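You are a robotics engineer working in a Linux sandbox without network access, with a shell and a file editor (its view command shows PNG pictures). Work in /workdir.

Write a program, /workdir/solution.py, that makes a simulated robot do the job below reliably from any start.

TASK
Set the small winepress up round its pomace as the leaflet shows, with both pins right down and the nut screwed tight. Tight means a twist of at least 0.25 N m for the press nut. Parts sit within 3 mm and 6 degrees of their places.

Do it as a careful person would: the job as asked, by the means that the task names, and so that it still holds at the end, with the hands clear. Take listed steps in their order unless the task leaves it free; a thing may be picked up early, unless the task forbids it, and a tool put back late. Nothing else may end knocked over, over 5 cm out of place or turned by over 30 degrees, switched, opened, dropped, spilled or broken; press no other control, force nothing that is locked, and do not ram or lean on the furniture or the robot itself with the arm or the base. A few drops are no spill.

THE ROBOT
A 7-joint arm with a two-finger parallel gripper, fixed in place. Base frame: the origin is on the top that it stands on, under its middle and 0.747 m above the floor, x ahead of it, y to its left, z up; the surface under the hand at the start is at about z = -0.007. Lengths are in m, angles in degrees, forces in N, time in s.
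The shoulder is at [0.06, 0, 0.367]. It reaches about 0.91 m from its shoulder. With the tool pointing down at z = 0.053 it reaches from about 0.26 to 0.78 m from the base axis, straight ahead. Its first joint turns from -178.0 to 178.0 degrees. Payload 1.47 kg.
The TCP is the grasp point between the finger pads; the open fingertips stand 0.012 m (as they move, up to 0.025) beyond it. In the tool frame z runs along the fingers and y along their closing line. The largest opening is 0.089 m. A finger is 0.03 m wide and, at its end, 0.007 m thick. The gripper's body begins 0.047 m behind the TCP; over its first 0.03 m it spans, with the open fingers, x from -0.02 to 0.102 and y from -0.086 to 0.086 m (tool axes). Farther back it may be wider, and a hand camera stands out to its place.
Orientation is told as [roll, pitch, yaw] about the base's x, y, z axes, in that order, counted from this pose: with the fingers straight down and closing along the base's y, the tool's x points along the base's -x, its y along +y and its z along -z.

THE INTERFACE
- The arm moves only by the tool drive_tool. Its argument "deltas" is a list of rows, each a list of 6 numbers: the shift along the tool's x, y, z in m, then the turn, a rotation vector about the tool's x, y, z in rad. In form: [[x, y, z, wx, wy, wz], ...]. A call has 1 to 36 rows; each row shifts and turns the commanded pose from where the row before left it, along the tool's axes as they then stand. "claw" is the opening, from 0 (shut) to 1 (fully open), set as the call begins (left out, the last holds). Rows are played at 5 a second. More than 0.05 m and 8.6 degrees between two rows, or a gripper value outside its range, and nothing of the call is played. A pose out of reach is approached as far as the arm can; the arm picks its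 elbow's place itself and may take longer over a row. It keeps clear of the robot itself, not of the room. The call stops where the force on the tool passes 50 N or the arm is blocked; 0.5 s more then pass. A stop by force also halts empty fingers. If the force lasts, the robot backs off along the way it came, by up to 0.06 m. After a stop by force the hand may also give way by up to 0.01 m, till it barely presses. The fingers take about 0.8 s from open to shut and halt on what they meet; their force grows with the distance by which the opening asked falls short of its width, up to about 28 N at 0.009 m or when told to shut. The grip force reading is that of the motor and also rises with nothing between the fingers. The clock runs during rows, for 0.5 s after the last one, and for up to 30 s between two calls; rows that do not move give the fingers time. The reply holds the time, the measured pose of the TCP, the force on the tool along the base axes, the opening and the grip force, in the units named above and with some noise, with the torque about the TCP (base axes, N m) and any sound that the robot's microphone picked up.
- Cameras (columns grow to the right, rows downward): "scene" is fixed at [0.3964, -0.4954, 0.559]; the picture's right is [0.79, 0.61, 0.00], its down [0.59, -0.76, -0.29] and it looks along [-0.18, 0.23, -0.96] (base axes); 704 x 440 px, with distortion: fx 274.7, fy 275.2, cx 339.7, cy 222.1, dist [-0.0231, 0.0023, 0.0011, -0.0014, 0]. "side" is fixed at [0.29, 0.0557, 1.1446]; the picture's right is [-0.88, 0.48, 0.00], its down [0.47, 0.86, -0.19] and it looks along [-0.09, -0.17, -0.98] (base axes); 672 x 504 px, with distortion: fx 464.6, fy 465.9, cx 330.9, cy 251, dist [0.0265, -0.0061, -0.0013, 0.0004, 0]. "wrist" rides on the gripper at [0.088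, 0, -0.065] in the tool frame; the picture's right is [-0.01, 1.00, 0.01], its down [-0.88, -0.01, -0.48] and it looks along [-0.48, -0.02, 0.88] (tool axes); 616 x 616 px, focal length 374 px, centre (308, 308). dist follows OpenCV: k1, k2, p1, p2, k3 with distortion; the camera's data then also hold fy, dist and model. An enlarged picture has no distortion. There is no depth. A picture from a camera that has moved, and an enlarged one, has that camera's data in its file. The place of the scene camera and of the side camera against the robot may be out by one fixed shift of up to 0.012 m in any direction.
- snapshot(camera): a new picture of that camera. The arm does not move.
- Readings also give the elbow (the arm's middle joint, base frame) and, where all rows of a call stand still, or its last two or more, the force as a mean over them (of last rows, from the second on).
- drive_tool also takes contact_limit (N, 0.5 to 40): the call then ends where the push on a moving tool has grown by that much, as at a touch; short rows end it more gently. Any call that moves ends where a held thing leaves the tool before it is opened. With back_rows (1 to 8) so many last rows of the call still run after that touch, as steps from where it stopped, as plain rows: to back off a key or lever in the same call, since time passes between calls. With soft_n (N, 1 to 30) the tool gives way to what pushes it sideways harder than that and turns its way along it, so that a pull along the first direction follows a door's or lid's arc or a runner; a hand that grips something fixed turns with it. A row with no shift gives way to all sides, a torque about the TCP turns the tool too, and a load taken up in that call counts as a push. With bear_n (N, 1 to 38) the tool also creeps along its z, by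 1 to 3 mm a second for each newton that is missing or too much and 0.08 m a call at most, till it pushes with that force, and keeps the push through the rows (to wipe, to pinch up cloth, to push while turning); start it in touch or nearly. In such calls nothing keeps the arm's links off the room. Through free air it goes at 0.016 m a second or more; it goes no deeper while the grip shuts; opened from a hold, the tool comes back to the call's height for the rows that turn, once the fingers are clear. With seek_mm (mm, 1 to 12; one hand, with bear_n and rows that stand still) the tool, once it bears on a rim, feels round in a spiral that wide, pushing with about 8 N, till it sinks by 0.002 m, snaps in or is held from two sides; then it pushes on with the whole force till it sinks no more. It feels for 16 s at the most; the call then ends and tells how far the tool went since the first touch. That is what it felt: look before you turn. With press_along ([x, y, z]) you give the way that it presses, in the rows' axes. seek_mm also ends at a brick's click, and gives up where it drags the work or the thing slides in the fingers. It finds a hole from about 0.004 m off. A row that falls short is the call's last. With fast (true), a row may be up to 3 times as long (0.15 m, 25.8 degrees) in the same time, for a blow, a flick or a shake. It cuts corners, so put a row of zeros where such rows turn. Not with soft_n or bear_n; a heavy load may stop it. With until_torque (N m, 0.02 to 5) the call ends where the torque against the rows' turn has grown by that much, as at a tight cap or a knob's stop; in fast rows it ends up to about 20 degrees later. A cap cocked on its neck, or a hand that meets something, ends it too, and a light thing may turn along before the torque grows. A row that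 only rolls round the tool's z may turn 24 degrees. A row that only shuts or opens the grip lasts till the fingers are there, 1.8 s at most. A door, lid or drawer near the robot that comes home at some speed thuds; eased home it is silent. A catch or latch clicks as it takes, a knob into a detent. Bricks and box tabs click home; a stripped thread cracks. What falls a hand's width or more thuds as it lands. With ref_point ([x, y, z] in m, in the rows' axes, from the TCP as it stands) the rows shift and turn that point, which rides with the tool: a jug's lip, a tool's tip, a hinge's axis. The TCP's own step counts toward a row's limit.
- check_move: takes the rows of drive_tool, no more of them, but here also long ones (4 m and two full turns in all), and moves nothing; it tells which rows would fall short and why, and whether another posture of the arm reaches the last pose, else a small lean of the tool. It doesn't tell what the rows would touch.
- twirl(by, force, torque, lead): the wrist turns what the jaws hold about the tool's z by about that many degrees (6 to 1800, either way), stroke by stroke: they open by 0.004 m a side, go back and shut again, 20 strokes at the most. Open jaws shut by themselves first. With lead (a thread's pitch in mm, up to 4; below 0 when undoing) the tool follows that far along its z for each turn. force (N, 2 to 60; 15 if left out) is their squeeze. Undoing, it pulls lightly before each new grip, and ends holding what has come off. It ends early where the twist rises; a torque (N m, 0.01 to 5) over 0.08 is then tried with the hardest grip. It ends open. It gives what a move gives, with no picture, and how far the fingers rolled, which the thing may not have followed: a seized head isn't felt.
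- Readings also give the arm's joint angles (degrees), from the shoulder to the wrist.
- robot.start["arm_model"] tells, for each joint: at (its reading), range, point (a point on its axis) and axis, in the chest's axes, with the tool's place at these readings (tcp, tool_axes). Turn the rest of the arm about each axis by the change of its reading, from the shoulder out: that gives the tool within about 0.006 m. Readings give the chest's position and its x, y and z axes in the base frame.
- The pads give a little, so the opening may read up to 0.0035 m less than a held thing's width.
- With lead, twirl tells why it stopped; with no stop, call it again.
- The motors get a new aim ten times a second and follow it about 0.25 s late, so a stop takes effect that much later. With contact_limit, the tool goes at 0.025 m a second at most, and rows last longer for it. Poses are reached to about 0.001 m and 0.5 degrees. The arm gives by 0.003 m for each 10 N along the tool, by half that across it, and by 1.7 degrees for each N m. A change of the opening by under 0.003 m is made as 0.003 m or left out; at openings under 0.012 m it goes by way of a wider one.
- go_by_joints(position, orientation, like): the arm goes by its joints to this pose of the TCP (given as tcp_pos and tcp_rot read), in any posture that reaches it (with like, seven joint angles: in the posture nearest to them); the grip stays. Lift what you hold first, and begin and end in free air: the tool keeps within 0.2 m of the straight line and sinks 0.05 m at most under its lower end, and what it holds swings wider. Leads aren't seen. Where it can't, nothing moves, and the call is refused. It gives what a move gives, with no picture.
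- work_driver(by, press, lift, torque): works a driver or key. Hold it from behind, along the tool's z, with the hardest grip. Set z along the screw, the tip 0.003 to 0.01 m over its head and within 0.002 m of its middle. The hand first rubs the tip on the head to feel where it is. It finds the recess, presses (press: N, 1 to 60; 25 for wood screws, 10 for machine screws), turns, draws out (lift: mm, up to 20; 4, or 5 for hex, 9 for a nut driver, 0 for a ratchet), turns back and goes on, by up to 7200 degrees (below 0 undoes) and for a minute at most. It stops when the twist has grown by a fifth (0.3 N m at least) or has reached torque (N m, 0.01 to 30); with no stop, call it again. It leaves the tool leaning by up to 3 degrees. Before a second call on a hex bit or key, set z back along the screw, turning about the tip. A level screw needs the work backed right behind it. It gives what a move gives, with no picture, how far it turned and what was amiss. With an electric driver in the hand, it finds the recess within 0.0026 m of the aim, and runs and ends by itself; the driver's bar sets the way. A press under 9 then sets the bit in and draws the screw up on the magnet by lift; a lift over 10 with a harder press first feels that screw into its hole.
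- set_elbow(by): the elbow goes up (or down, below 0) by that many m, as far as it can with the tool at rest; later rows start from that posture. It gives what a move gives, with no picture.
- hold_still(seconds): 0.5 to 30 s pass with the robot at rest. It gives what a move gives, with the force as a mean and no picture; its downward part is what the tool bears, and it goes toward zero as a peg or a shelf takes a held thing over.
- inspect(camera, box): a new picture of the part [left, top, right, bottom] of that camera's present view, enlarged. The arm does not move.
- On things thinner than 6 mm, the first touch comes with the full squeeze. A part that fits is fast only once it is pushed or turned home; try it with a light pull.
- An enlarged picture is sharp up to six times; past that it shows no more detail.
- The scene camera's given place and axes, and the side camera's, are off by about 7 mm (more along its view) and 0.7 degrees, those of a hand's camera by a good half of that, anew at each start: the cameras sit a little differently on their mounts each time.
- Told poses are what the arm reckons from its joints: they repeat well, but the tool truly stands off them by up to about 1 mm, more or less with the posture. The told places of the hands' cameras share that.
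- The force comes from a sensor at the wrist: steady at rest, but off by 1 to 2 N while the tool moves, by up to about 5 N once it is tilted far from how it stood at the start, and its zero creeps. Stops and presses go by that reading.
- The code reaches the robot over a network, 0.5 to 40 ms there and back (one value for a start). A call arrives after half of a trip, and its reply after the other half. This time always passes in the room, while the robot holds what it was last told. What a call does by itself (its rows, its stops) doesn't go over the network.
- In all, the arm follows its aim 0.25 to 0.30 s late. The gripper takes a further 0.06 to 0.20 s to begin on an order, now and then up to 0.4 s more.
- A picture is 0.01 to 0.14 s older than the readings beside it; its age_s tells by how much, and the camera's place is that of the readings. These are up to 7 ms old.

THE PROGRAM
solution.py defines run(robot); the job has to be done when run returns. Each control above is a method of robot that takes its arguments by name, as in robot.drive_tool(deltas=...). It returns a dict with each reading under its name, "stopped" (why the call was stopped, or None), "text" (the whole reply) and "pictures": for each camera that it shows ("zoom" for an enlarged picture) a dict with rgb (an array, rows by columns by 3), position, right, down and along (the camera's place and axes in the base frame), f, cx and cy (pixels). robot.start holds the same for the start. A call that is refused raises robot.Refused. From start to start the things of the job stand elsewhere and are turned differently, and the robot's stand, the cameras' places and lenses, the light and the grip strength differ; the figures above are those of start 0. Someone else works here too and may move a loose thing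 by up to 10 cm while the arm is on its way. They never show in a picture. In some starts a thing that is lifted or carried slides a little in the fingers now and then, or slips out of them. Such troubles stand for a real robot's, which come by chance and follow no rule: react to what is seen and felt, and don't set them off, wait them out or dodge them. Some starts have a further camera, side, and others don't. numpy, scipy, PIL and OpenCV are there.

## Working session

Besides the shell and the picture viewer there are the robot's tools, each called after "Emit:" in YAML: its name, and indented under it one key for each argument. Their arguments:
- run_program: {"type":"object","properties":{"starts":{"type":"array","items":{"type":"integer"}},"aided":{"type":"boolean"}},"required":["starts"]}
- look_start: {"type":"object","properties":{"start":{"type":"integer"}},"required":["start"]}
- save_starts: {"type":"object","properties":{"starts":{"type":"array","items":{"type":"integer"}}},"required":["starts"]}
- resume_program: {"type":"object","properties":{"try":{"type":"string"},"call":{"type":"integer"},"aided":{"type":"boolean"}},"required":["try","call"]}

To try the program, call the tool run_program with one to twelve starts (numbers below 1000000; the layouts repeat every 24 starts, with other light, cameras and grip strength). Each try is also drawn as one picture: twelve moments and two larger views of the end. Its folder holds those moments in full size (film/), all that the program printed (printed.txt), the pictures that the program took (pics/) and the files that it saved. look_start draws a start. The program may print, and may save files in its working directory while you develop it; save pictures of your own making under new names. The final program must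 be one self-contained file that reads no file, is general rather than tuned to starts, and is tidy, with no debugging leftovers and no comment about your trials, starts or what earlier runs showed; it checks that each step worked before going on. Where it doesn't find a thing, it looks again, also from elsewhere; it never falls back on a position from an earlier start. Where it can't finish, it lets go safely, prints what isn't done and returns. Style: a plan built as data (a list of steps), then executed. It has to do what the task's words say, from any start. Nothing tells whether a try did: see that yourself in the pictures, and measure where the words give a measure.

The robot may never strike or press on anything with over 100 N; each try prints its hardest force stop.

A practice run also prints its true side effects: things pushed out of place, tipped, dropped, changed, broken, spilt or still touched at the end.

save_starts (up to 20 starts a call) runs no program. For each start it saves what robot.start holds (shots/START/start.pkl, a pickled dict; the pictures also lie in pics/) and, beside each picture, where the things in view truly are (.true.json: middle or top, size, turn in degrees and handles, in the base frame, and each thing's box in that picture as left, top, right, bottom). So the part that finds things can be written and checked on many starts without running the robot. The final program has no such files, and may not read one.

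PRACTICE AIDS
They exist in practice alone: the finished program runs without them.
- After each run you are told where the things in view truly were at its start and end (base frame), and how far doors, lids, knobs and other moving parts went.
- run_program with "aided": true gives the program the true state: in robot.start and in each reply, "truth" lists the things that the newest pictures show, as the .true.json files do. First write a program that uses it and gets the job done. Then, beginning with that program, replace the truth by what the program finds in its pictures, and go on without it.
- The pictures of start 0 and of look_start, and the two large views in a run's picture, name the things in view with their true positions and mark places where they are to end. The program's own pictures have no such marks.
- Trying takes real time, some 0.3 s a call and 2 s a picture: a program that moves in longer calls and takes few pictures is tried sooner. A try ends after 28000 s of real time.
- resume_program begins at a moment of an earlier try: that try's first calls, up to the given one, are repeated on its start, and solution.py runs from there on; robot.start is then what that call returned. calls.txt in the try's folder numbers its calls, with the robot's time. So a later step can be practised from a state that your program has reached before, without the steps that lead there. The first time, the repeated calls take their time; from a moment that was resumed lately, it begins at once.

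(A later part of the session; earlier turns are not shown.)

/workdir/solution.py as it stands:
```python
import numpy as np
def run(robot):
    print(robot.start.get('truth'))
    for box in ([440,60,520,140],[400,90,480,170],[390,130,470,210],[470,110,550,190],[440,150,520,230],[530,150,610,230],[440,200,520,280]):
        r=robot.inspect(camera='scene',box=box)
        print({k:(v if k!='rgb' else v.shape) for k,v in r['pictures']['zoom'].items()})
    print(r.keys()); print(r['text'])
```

View /workdir/dev/lay.png

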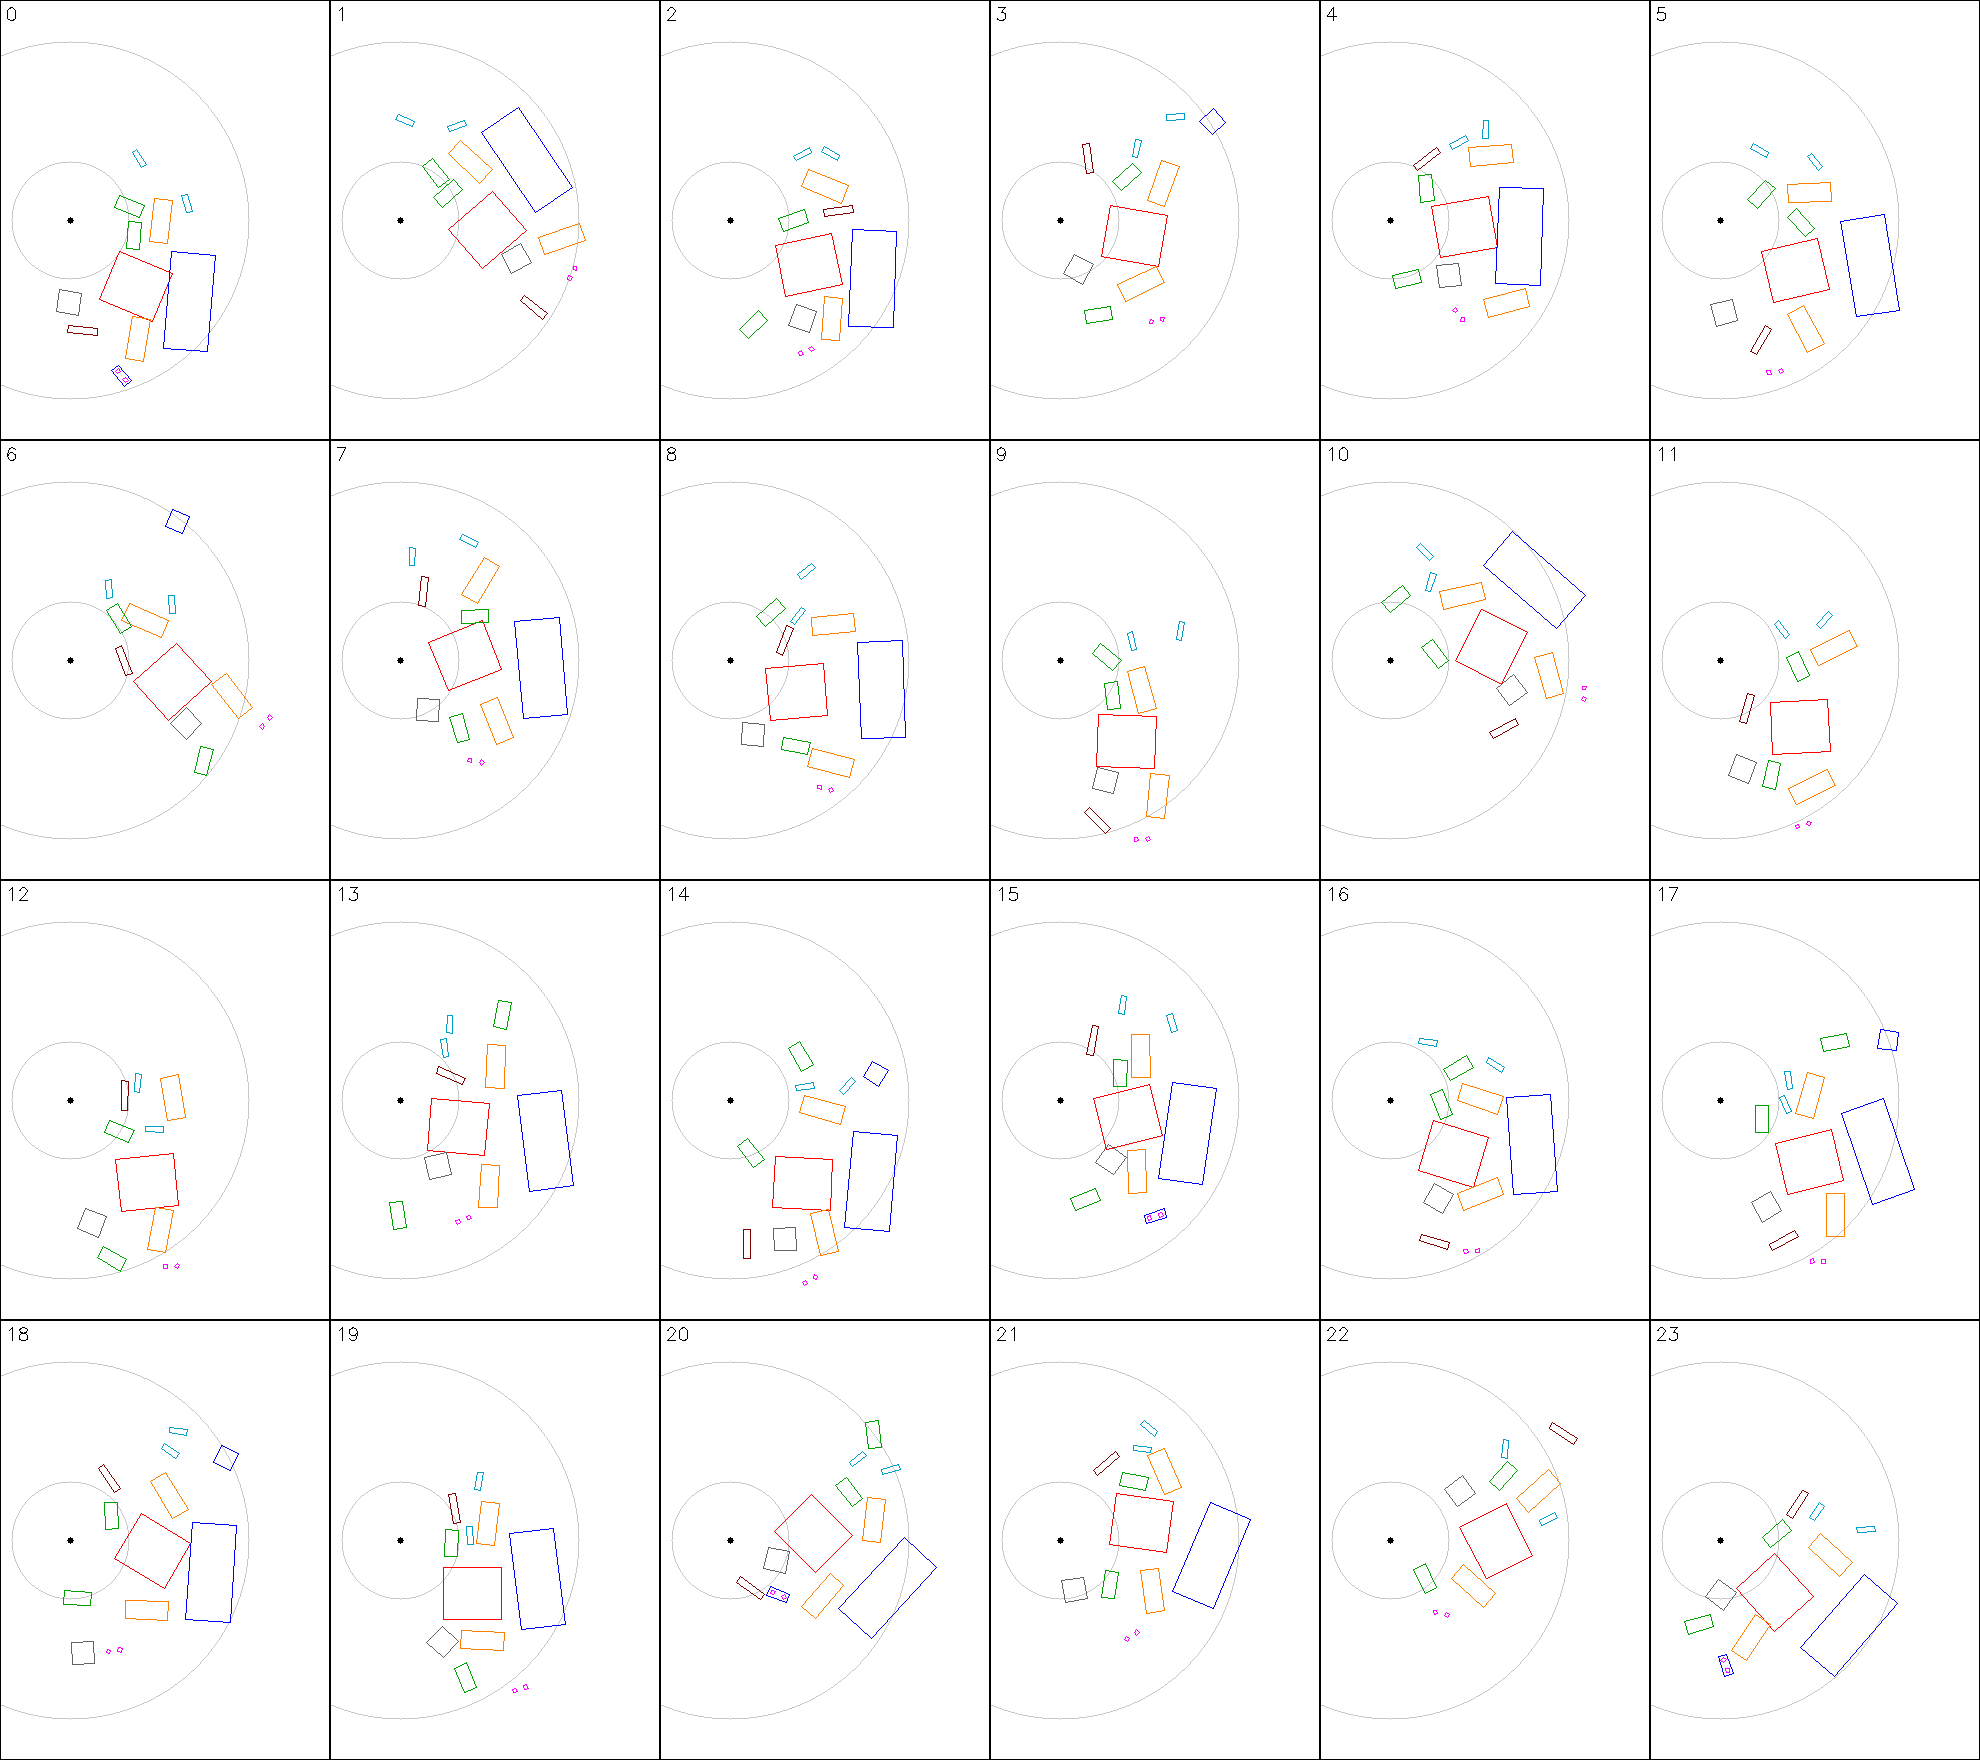

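Emit:
run_program:
  starts: [2]
  aided: true

```text
start 2: the program ran to its end; ended at 0 s after 7 calls; force stops 0; side effects: none; picture: runs/003_start2/film.png
truly, at the start (base frame, m): press base middle [0.342, -0.197, 0.104], turned -78.0 degrees; cage half middle [0.414, 0.146, 0.05], turned 158.0 degrees; cage half middle [0.444, -0.43, 0.05], turned 86.0 degrees; locking pin middle [0.308, -0.58, 0.059], turned -67.0 degrees; locking pin middle [0.354, -0.56, 0.059], turned -51.0 degrees; half-moon board middle [0.277, -0.002, 0.017], turned -161.0 degrees; press block middle [0.316, 0.286, 0.012], turned -61.0 degrees; half-moon board middle [0.101, -0.456, 0.017], turned 44.0 degrees; press block middle [0.438, 0.289, 0.012], turned -118.0 degrees; pressure plate middle [0.317, -0.427, 0.009], turned -109.0 degrees; press nut middle [0.472, 0.04, 0.01], turned 8.0 degrees; leaflet middle [0.621, -0.255, 0.127], turned -92.0 degrees
truly, at the end (base frame, m): press base middle [0.342, -0.197, 0.104], turned -78.0 degrees; cage half middle [0.414, 0.146, 0.05], turned 158.0 degrees; cage half middle [0.444, -0.43, 0.05], turned 86.0 degrees; locking pin middle [0.308, -0.58, 0.059], turned -67.0 degrees; locking pin middle [0.354, -0.56, 0.059], turned -51.0 degrees; half-moon board middle [0.277, -0.002, 0.017], turned -161.0 degrees; press block middle [0.316, 0.286, 0.012], turned -61.0 degrees; half-moon board middle [0.101, -0.456, 0.017], turned 44.0 degrees; press block middle [0.438, 0.289, 0.012], turned -118.0 degrees; pressure plate middle [0.317, -0.427, 0.009], turned -109.0 degrees; press nut middle [0.472, 0.04, 0.01], turned 8.0 degrees; leaflet middle [0.621, -0.255, 0.127], turned -92.0 degrees
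, 0.012], 'size': [0.024, 0.078, 0.034], 'yaw': -118.0, 'tilt': 0, 'foot_top_z': [-0.005, 0.029]}, {'name': 'pressure plate', 'centre': [0.317, -0.427, 0.009], 'size': [0.096, 0.096, 0.028], 'yaw': -109.0, 'tilt': 0, 'foot_top_z': [-0.005, 0.023]}, {'name': 'press nut', 'centre': [0.472, 0.04, 0.01], 'size': [0.127, 0.03, 0.03], 'yaw': 8.0, 'tilt': 0, 'foot_top_z': [-0.005, 0.025]}, {'name': 'leaflet', 'centre': [0.621, -0.255, 0.127], 'size': [0.42, 0.193, 0.265], 'yaw': -92.0, 'tilt': 0, 'foot_top_z': [-0.005, 0.26]}]
{'position': array([ 0.0562, -0.4908,  0.723 ]), 'right': array([ 0.8301, -0.5576,  0.    ]), 'down': array([-0.4666, -0.6947, -0.5474]), 'along': array([ 0.3052,  0.4544, -0.8369]), 'f': 1772.6, 'cx': -419.9, 'cy': 905.4, 'age_s': 0.084, 'rgb': (442, 704, 3)}
{'position': array([ 0.0562, -0.4908,  0.723 ]), 'right': array([ 0.8301, -0.5576,  0.    ]), 'down': array([-0.4666, -0.6947, -0.5474]), 'along': array([ 0.3052,  0.4544, -0.8369]), 'f': 1799.7, 'cx': -208.4, 'cy': 748.5, 'age_s': 0.094, 'rgb': (442, 704, 3)}
{'position': array([ 0.0562, -0.4908,  0.723 ]), 'right': array([ 0.8301, -0.5576,  0.    ]), 'down': array([-0.4666, -0.6947, -0.5474]), 'along': array([ 0.3052,  0.4544, -0.8369]), 'f': 1817.6, 'cx': -157.2, 'cy': 532.1, 'age_s': 0.071, 'rgb': (442, 704, 3)}
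{'position': array([ 0.0562, -0.4908,  0.723 ]), 'right': array([ 0.8301, -0.5576,  0.    ]), 'down': array([-0.4666, -0.6947, -0.5474]), 'along': array([ 0.3052,  0.4544, -0.8369]), 'f': 1789.9, 'cx': -591.5, 'cy': 639.3, 'age_s': 0.081, 'rgb': (442, 704, 3)}
{'position': array([ 0.0562, -0.4908,  0.723 ]), 'right': array([ 0.8301, -0.5576,  0.    ]), 'down': array([-0.4666, -0.6947, -0.5474]), 'along': array([ 0.3052,  0.4544, -0.8369]), 'f': 1807.6, 'cx': -431.2, 'cy': 421.2, 'age_s': 0.081, 'rgb': (442, 704, 3)}
{'position': array([ 0.0562, -0.4908,  0.723 ]), 'right': array([ 0.8301, -0.5576,  0.    ]), 'down': array([-0.4666, -0.6947, -0.5474]), 'along': array([ 0.3052,  0.4544, -0.8369]), 'f': 1780.2, 'cx': -922.7, 'cy': 419.5, 'age_s': 0.068, 'rgb': (442, 704, 3)}
{'position': array([ 0.0562, -0.4908,  0.723 ]), 'right': array([ 0.8301, -0.5576,  0.    ]), 'down': array([-0.4666, -0.6947, -0.5474]), 'along': array([ 0.3052,  0.4544, -0.8369]), 'f': 1805.6, 'cx': -430.6, 'cy': 145.2, 'age_s': 0.078, 'rgb': (442, 704, 3)}
dict_keys(['stopped', 'text', '5.42 times; it has an f, cx and cy of its own', 'truth', 'pictures'])
5.42 times; it has an f, cx and cy of its own
```

```bash
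cd /workdir; ls -R runs/003_start2; cat runs/003_start2/calls.txt; python3 -c "
from PIL import Image
import glob
f=sorted(glob.glob('runs/003_start2/pics/*zoom*.png'))
W=Image.new('RGB',(704*2,442*4))
for i,p in enumerate(f): W.paste(Image.open(p),((i%2)*704,(i//2)*442))
W.save('dev/a.png')"
```

```text
runs/003_start2:
calls.txt
film
film.png
pics
printed.txt
solution.py

runs/003_start2/film:
00_0s.png
01_0s.png
02_0s.png
03_0s.png
04_0s.png
05_0s.png
06_0s.png
07_0s.png
08_0s.png
09_0s.png
10_0s.png
11_0s.png

runs/003_start2/pics:
000_scene.json
000_scene.png
000_side.json
000_side.png
000_wrist.json
000_wrist.png
001_zoom.json
001_zoom.png
002_zoom.json
002_zoom.png
003_zoom.json
003_zoom.png
004_zoom.json
004_zoom.png
005_zoom.json
005_zoom.png
006_zoom.json
006_zoom.png
007_zoom.json
007_zoom.png
1 0.0 s inspect
2 0.1 s inspect
3 0.1 s inspect
4 0.1 s inspect
5 0.1 s inspect
6 0.1 s inspect
7 0.1 s inspect
```

View /workdir/dev/a.png

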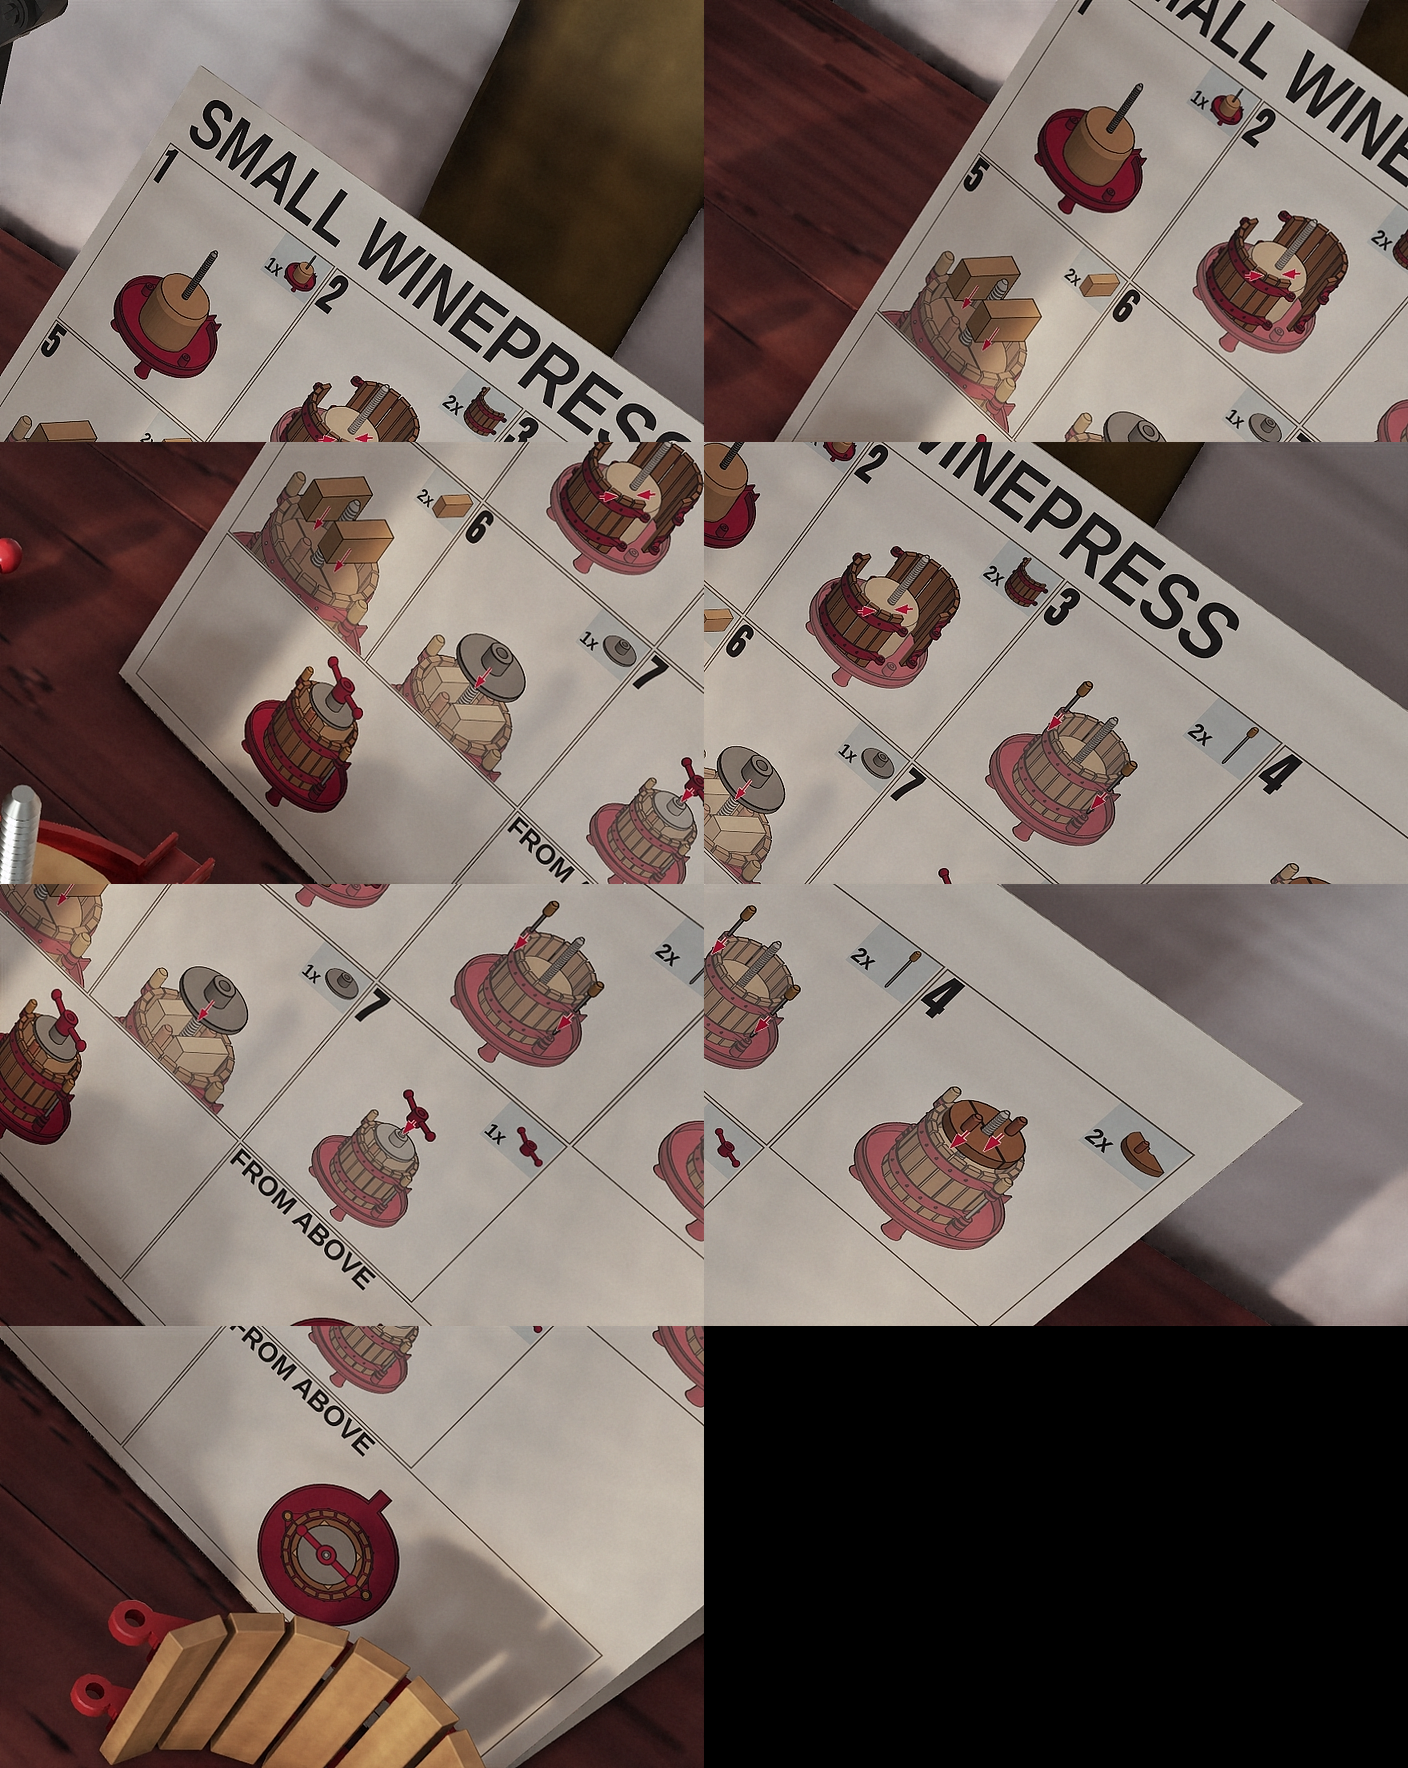

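View /workdir/runs/003_start2/film.png

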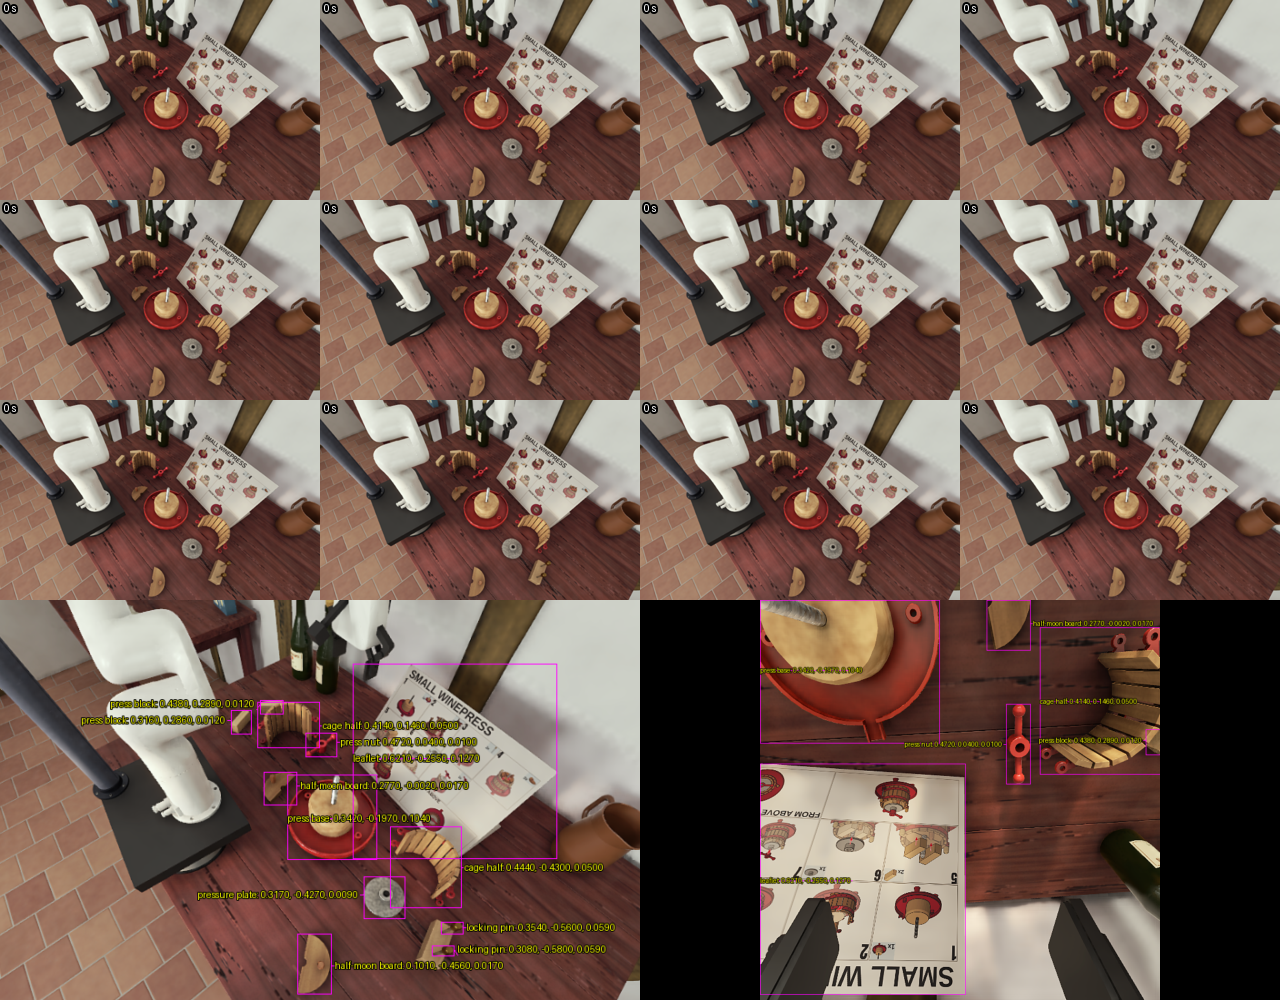

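```bash
cd /workdir; cat > dev/lib0.py <<'E'
import numpy as np, pickle, time
from scipy.spatial.transform import Rotation as Rot
R0=np.diag([-1.,1,-1])
def Rof(rpy): return Rot.from_euler('xyz',rpy,degrees=True).as_matrix()@R0
def rpyof(R): return Rot.from_matrix(R@R0).as_euler('xyz',degrees=True)
def Rz(a): return Rot.from_euler('z',a,degrees=True).as_matrix()
class A:
    def __init__(s,robot):
        s.r=robot; s.last=robot.start
        s.p=np.array(s.last['tcp_pos']); s.R=Rof(s.last['tcp_rot'])
    def sync(s): s.p=np.array(s.last['tcp_pos']); s.R=Rof(s.last['tcp_rot'])
    def rows(s,p,R,step=0.04,ang=8):
        p=np.array(p,float); w=Rot.from_matrix(s.R.T@R).as_rotvec()
        n=max(1,int(np.ceil(max(np.linalg.norm(p-s.p)/step,np.degrees(np.linalg.norm(w))/ang))))
        out=[]
        for i in range(n):
            Ri=s.R@Rot.from_rotvec(w*i/n).as_matrix()
            out.append(list(Ri.T@(p-s.p)/n)+list(w/n))
        return out
    def go(s,p,R=None,step=0.04,ang=8,still=0,**kw):
        R=s.R if R is None else R
        rows=s.rows(p,R,step,ang)+[[0]*6]*still
        for i in range(0,len(rows),36):
            s.last=s.r.drive_tool(deltas=[[float(x) for x in r] for r in rows[i:i+36]],**kw)
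            if s.last['stopped']: break
        e=np.array(s.last['tcp_pos'])-p
        er=np.degrees(Rot.from_matrix(Rof(s.last['tcp_rot'])@R.T).as_rotvec())
        print('go',np.round(p,4),'err',np.round(e*1000,1),np.round(er,1),'F',s.last['contact_force'],'o',s.last['opening'],s.last['stopped'],s.last['joint angles'])
        s.p=np.array(p,float); s.R=R
        if s.last['stopped'] or np.linalg.norm(e)>0.005: s.sync(); print(s.last['text'])
        return s.last
def proj(c,P):
    d=np.asarray(P)-c['position']; z=d@c['along']
    return np.stack([c['cx']+c['f']*(d@c['right'])/z,c['cy']+c['f']*(d@c['down'])/z],-1)
E
cat > dev/t1.py <<'E'
def run(robot):
    a=A(robot); T=robot.start['truth']
    get=lambda n:[t for t in T if t['name']==n]
    t0=time.time()
    r=a.go([0.40,-0.255,0.33],Rof([0,-15,0]))
    print(r.keys(), r['pictures'].keys()); print(r['text'])
    robot.snapshot(camera='wrist')
    for y in (100,200,300):
        for x in (60,180,300,420):
            robot.inspect(camera='wrist',box=[x,y,x+140,y+140])
    print(time.time()-t0)
    print(robot.check_move(deltas=[[-0.5,0,0.2,0,0,0]]))
    print(robot.check_move(deltas=[[0.0,0,0.0,0,0,3.1],[0.0,0,0.0,0,0,3.1]]))
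    print(robot.check_move(deltas=[[0.01,0,0.0,0,0,0]]))
E
cat dev/lib0.py dev/t1.py > solution.py
```

```text
(no output)
```

Emit:
run_program:
  starts: [2]
  aided: true

```text
start 2: the program ran to its end; ended at 2 s after 17 calls; force stops 0; side effects: none; picture: runs/004_start2/film.png
truly, at the start (base frame, m): press base middle [0.342, -0.197, 0.104], turned -78.0 degrees; cage half middle [0.414, 0.146, 0.05], turned 158.0 degrees; cage half middle [0.444, -0.43, 0.05], turned 86.0 degrees; locking pin middle [0.308, -0.58, 0.059], turned -67.0 degrees; locking pin middle [0.354, -0.56, 0.059], turned -51.0 degrees; half-moon board middle [0.277, -0.002, 0.017], turned -161.0 degrees; press block middle [0.316, 0.286, 0.012], turned -61.0 degrees; half-moon board middle [0.101, -0.456, 0.017], turned 44.0 degrees; press block middle [0.438, 0.289, 0.012], turned -118.0 degrees; pressure plate middle [0.317, -0.427, 0.009], turned -109.0 degrees; press nut middle [0.472, 0.04, 0.01], turned 8.0 degrees; leaflet middle [0.621, -0.255, 0.127], turned -92.0 degrees
truly, at the end (base frame, m): press base middle [0.342, -0.197, 0.104], turned -78.0 degrees; cage half middle [0.414, 0.146, 0.05], turned 158.0 degrees; cage half middle [0.444, -0.43, 0.05], turned 86.0 degrees; locking pin middle [0.308, -0.58, 0.059], turned -67.0 degrees; locking pin middle [0.354, -0.56, 0.059], turned -51.0 degrees; half-moon board middle [0.277, -0.002, 0.017], turned -161.0 degrees; press block middle [0.316, 0.286, 0.012], turned -61.0 degrees; half-moon board middle [0.101, -0.456, 0.017], turned 44.0 degrees; press block middle [0.438, 0.289, 0.012], turned -118.0 degrees; pressure plate middle [0.317, -0.427, 0.009], turned -109.0 degrees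; press nut middle [0.472, 0.04, 0.01], turned 8.0 degrees; leaflet middle [0.621, -0.255, 0.127], turned -92.0 degrees
 [0.116, 0.057, 0.045], 'yaw': 44.0, 'tilt': 0, 'foot_top_z': [-0.005, 0.04]}, {'name': 'press block', 'centre': [0.438, 0.289, 0.012], 'size': [0.024, 0.078, 0.034], 'yaw': -118.0, 'tilt': 0, 'foot_top_z': [-0.005, 0.029]}, {'name': 'pressure plate', 'centre': [0.317, -0.427, 0.009], 'size': [0.096, 0.096, 0.028], 'yaw': -109.0, 'tilt': 0, 'foot_top_z': [-0.005, 0.023]}, {'name': 'press nut', 'centre': [0.472, 0.04, 0.01], 'size': [0.127, 0.03, 0.03], 'yaw': 8.0, 'tilt': 0, 'foot_top_z': [-0.005, 0.025]}, {'name': 'leaflet', 'centre': [0.621, -0.255, 0.127], 'size': [0.42, 0.193, 0.265], 'yaw': -92.0, 'tilt': 0, 'foot_top_z': [-0.005, 0.26]}], 'pictures': {}}
{'stopped': None, 'text': 'every row is in reach', 'every row is in reach': '', 'truth': [{'name': 'press base', 'centre': [0.342, -0.197, 0.104], 'size': [0.226, 0.251, 0.218], 'yaw': -78.0, 'tilt': 0, 'foot_top_z': [-0.005, 0.213]}, {'name': 'cage half', 'centre': [0.414, 0.146, 0.05], 'size': [0.187, 0.08, 0.11], 'yaw': 158.0, 'tilt': 0, 'foot_top_z': [-0.005, 0.105]}, {'name': 'cage half', 'centre': [0.444, -0.43, 0.05], 'size': [0.187, 0.08, 0.11], 'yaw': 86.0, 'tilt': 0, 'foot_top_z': [-0.005, 0.105]}, {'name': 'locking pin', 'centre': [0.308, -0.58, 0.059], 'size': [0.016, 0.016, 0.119], 'yaw': -67.0, 'tilt': 1, 'foot_top_z': [0.0, 0.119]}, {'name': 'locking pin', 'centre': [0.354, -0.56, 0.059], 'size': [0.016, 0.016, 0.119], 'yaw': -51.0, 'tilt': 1, 'foot_top_z': [0.0, 0.119]}, {'name': 'half-moon board', 'centre': [0.277, -0.002, 0.017], 'size': [0.116, 0.057, 0.045], 'yaw': -161.0, 'tilt': 0, 'foot_top_z': [-0.005, 0.04]}, {'name': 'press block', 'centre': [0.316, 0.286, 0.012], 'size':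 [0.024, 0.078, 0.034], 'yaw': -61.0, 'tilt': 0, 'foot_top_z': [-0.005, 0.029]}, {'name': 'half-moon board', 'centre': [0.101, -0.456, 0.017], 'size': [0.116, 0.057, 0.045], 'yaw': 44.0, 'tilt': 0, 'foot_top_z': [-0.005, 0.04]}, {'name': 'press block', 'centre': [0.438, 0.289, 0.012], 'size': [0.024, 0.078, 0.034], 'yaw': -118.0, 'tilt': 0, 'foot_top_z': [-0.005, 0.029]}, {'name': 'pressure plate', 'centre': [0.317, -0.427, 0.009], 'size': [0.096, 0.096, 0.028], 'yaw': -109.0, 'tilt': 0, 'foot_top_z': [-0.005, 0.023]}, {'name': 'press nut', 'centre': [0.472, 0.04, 0.01], 'size': [0.127, 0.03, 0.03], 'yaw': 8.0, 'tilt': 0, 'foot_top_z': [-0.005, 0.025]}, {'name': 'leaflet', 'centre': [0.621, -0.255, 0.127], 'size': [0.42, 0.193, 0.265], 'yaw': -92.0, 'tilt': 0, 'foot_top_z': [-0.005, 0.26]}], 'pictures': {}}
```

```bash
cd /workdir; cut -c1-420 runs/004_start2/printed.txt; ls runs/004_start2/pics | tr '\n' ' '; cat runs/004_start2/pics/004_zoom.json; cat > dev/mont.py <<'E'
import sys,glob
from PIL import Image, ImageDraw
def mont(files,cols,w,out='/workdir/dev/a.png',rot=0):
    ims=[Image.open(f).convert('RGB').rotate(rot) for f in files]
    h=int(w*ims[0].height/ims[0].width)
    W=Image.new('RGB',(w*cols,h*((len(ims)+cols-1)//cols)))
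    for i,m in enumerate(ims):
        m=m.resize((w,h),Image.LANCZOS); ImageDraw.Draw(m).text((3,3),files[i].split('/')[-1][:-4],fill=(255,255,0))
        W.paste(m,((i%cols)*w,(i//cols)*h))
    W.save(out)
if __name__=='__main__':
    mont(sys.argv[3:],int(sys.argv[1]),int(sys.argv[2]))
E
python3 - <<'E'
import cv2,json,glob,numpy as np
F=1700
W=np.zeros((1500,2100,3),np.uint8)
for p in sorted(glob.glob('/workdir/runs/004_start2/pics/*zoom.png')):
    c=json.load(open(p[:-3]+'json')); im=cv2.imread(p); s=F/c['f']
    M=np.array([[s,0,1020-s*c['cx']],[0,s,880-s*c['cy']]])
    cv2.warpAffine(im,M,(2100,1500),W,borderMode=cv2.BORDER_TRANSPARENT)
cv2.imwrite('/workdir/dev/leaf.png',W[::-1,::-1])
cv2.imwrite('/workdir/dev/a.png',cv2.resize(W[::-1,::-1],None,fx=.75,fy=.75,interpolation=cv2.INTER_AREA))
E
```

```text
go [ 0.4   -0.255  0.33 ] err [-0.6 -0.6  0.3] [0.2 0.1 0.1] F [-0.4, 0.2, 0.6] o 0.0887 None [-111.1, -36.0, 59.6, 133.5, 48.1, 65.6, 104.7]
dict_keys(['stopped', 'text', 't', 'tcp_pos', 'tcp_rot', 'contact_force', 'ft_torque', 'opening', 'finger_force', 'joint angles', 'elbow', "joints allow a turn about the tool's z of", 'chest position', 'chest axes', 'truth', 'pictures']) dict_keys([])
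t: 1.6
tcp_pos: [0.3994, -0.2556, 0.3303]
tcp_rot: [0.2, -14.9, 0.0]
contact_force: [-0.4, 0.2, 0.6]
ft_torque: [-0.05, -0.04, -0.01]
opening: 0.0887
finger_force: 0.1
joint angles: [-111.1, -36.0, 59.6, 133.5, 48.1, 65.6, 104.7]
elbow: [0.1561, 0.1241, 0.6199]
joints allow a turn about the tool's z of: [80.0, -300.0]
chest position: [-0.0, 0.0001, 0.367]
chest axes: [[1.0, 0.0, 0.0], [0.0, 1.0, 0.0], [0.0, 0.0, 1.0]]
8.89745831489563
{'stopped': None, 'text': 'would fall short: row 1 (row 1: the arm is stretched; short by 0.149 m and 0.0 degrees; no clear posture reaches the last pose from here)', 'would fall short': 'row 1 (row 1: the arm is stretched; short by 0.149 m and 0.0 degrees; no clear posture reaches the last pose from here)', 'truth': [{'name': 'press base', 'centre': [0.342, -0.197, 0.104], 'size': [0.226, 0.251, 0.218], 'yaw': -78.0
{'stopped': None, 'text': 'would fall short: row 1, 2 (row 1: joint 7 at its end (1 is at the shoulder); short by 0.0 m and 89.0 degrees; another posture of the arm reaches the last pose)', 'would fall short': 'row 1, 2 (row 1: joint 7 at its end (1 is at the shoulder); short by 0.0 m and 89.0 degrees; another posture of the arm reaches the last pose)', 'truth': [{'name': 'press base', 'centre': [0.342, -0.197, 0.104
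{'stopped': None, 'text': 'every row is in reach', 'every row is in reach': '', 'truth': [{'name': 'press base', 'centre': [0.342, -0.197, 0.104], 'size': [0.226, 0.251, 0.218], 'yaw': -78.0, 'tilt': 0, 'foot_top_z': [-0.005, 0.213]}, {'name': 'cage half', 'centre': [0.414, 0.146, 0.05], 'size': [0.187, 0.08, 0.11], 'yaw': 158.0, 'tilt': 0, 'foot_top_z': [-0.005, 0.105]}, {'name': 'cage half', 'centre': [0.444, -0.43
000_scene.json 000_scene.png 000_side.json 000_side.png 000_wrist.json 000_wrist.png 002_wrist.json 002_wrist.png 003_zoom.json 003_zoom.png 004_zoom.json 004_zoom.png 005_zoom.json 005_zoom.png 006_zoom.json 006_zoom.png 007_zoom.json 007_zoom.png 008_zoom.json 008_zoom.png 009_zoom.json 009_zoom.png 010_zoom.json 010_zoom.png 011_zoom.json 011_zoom.png 012_zoom.json 012_zoom.png 013_zoom.json 013_zoom.png 014_zoom.json 014_zoom.png {"position": [0.2932, -0.2613, 0.3693], "right": [-0.0656, 0.9973, 0.0311], "down": [0.7386, 0.0276, 0.6736], "along": [0.671, 0.0671, -0.7384], "f": 1828.3, "cx": 563.2, "cy": 915.2, "age_s": 0.065}
```

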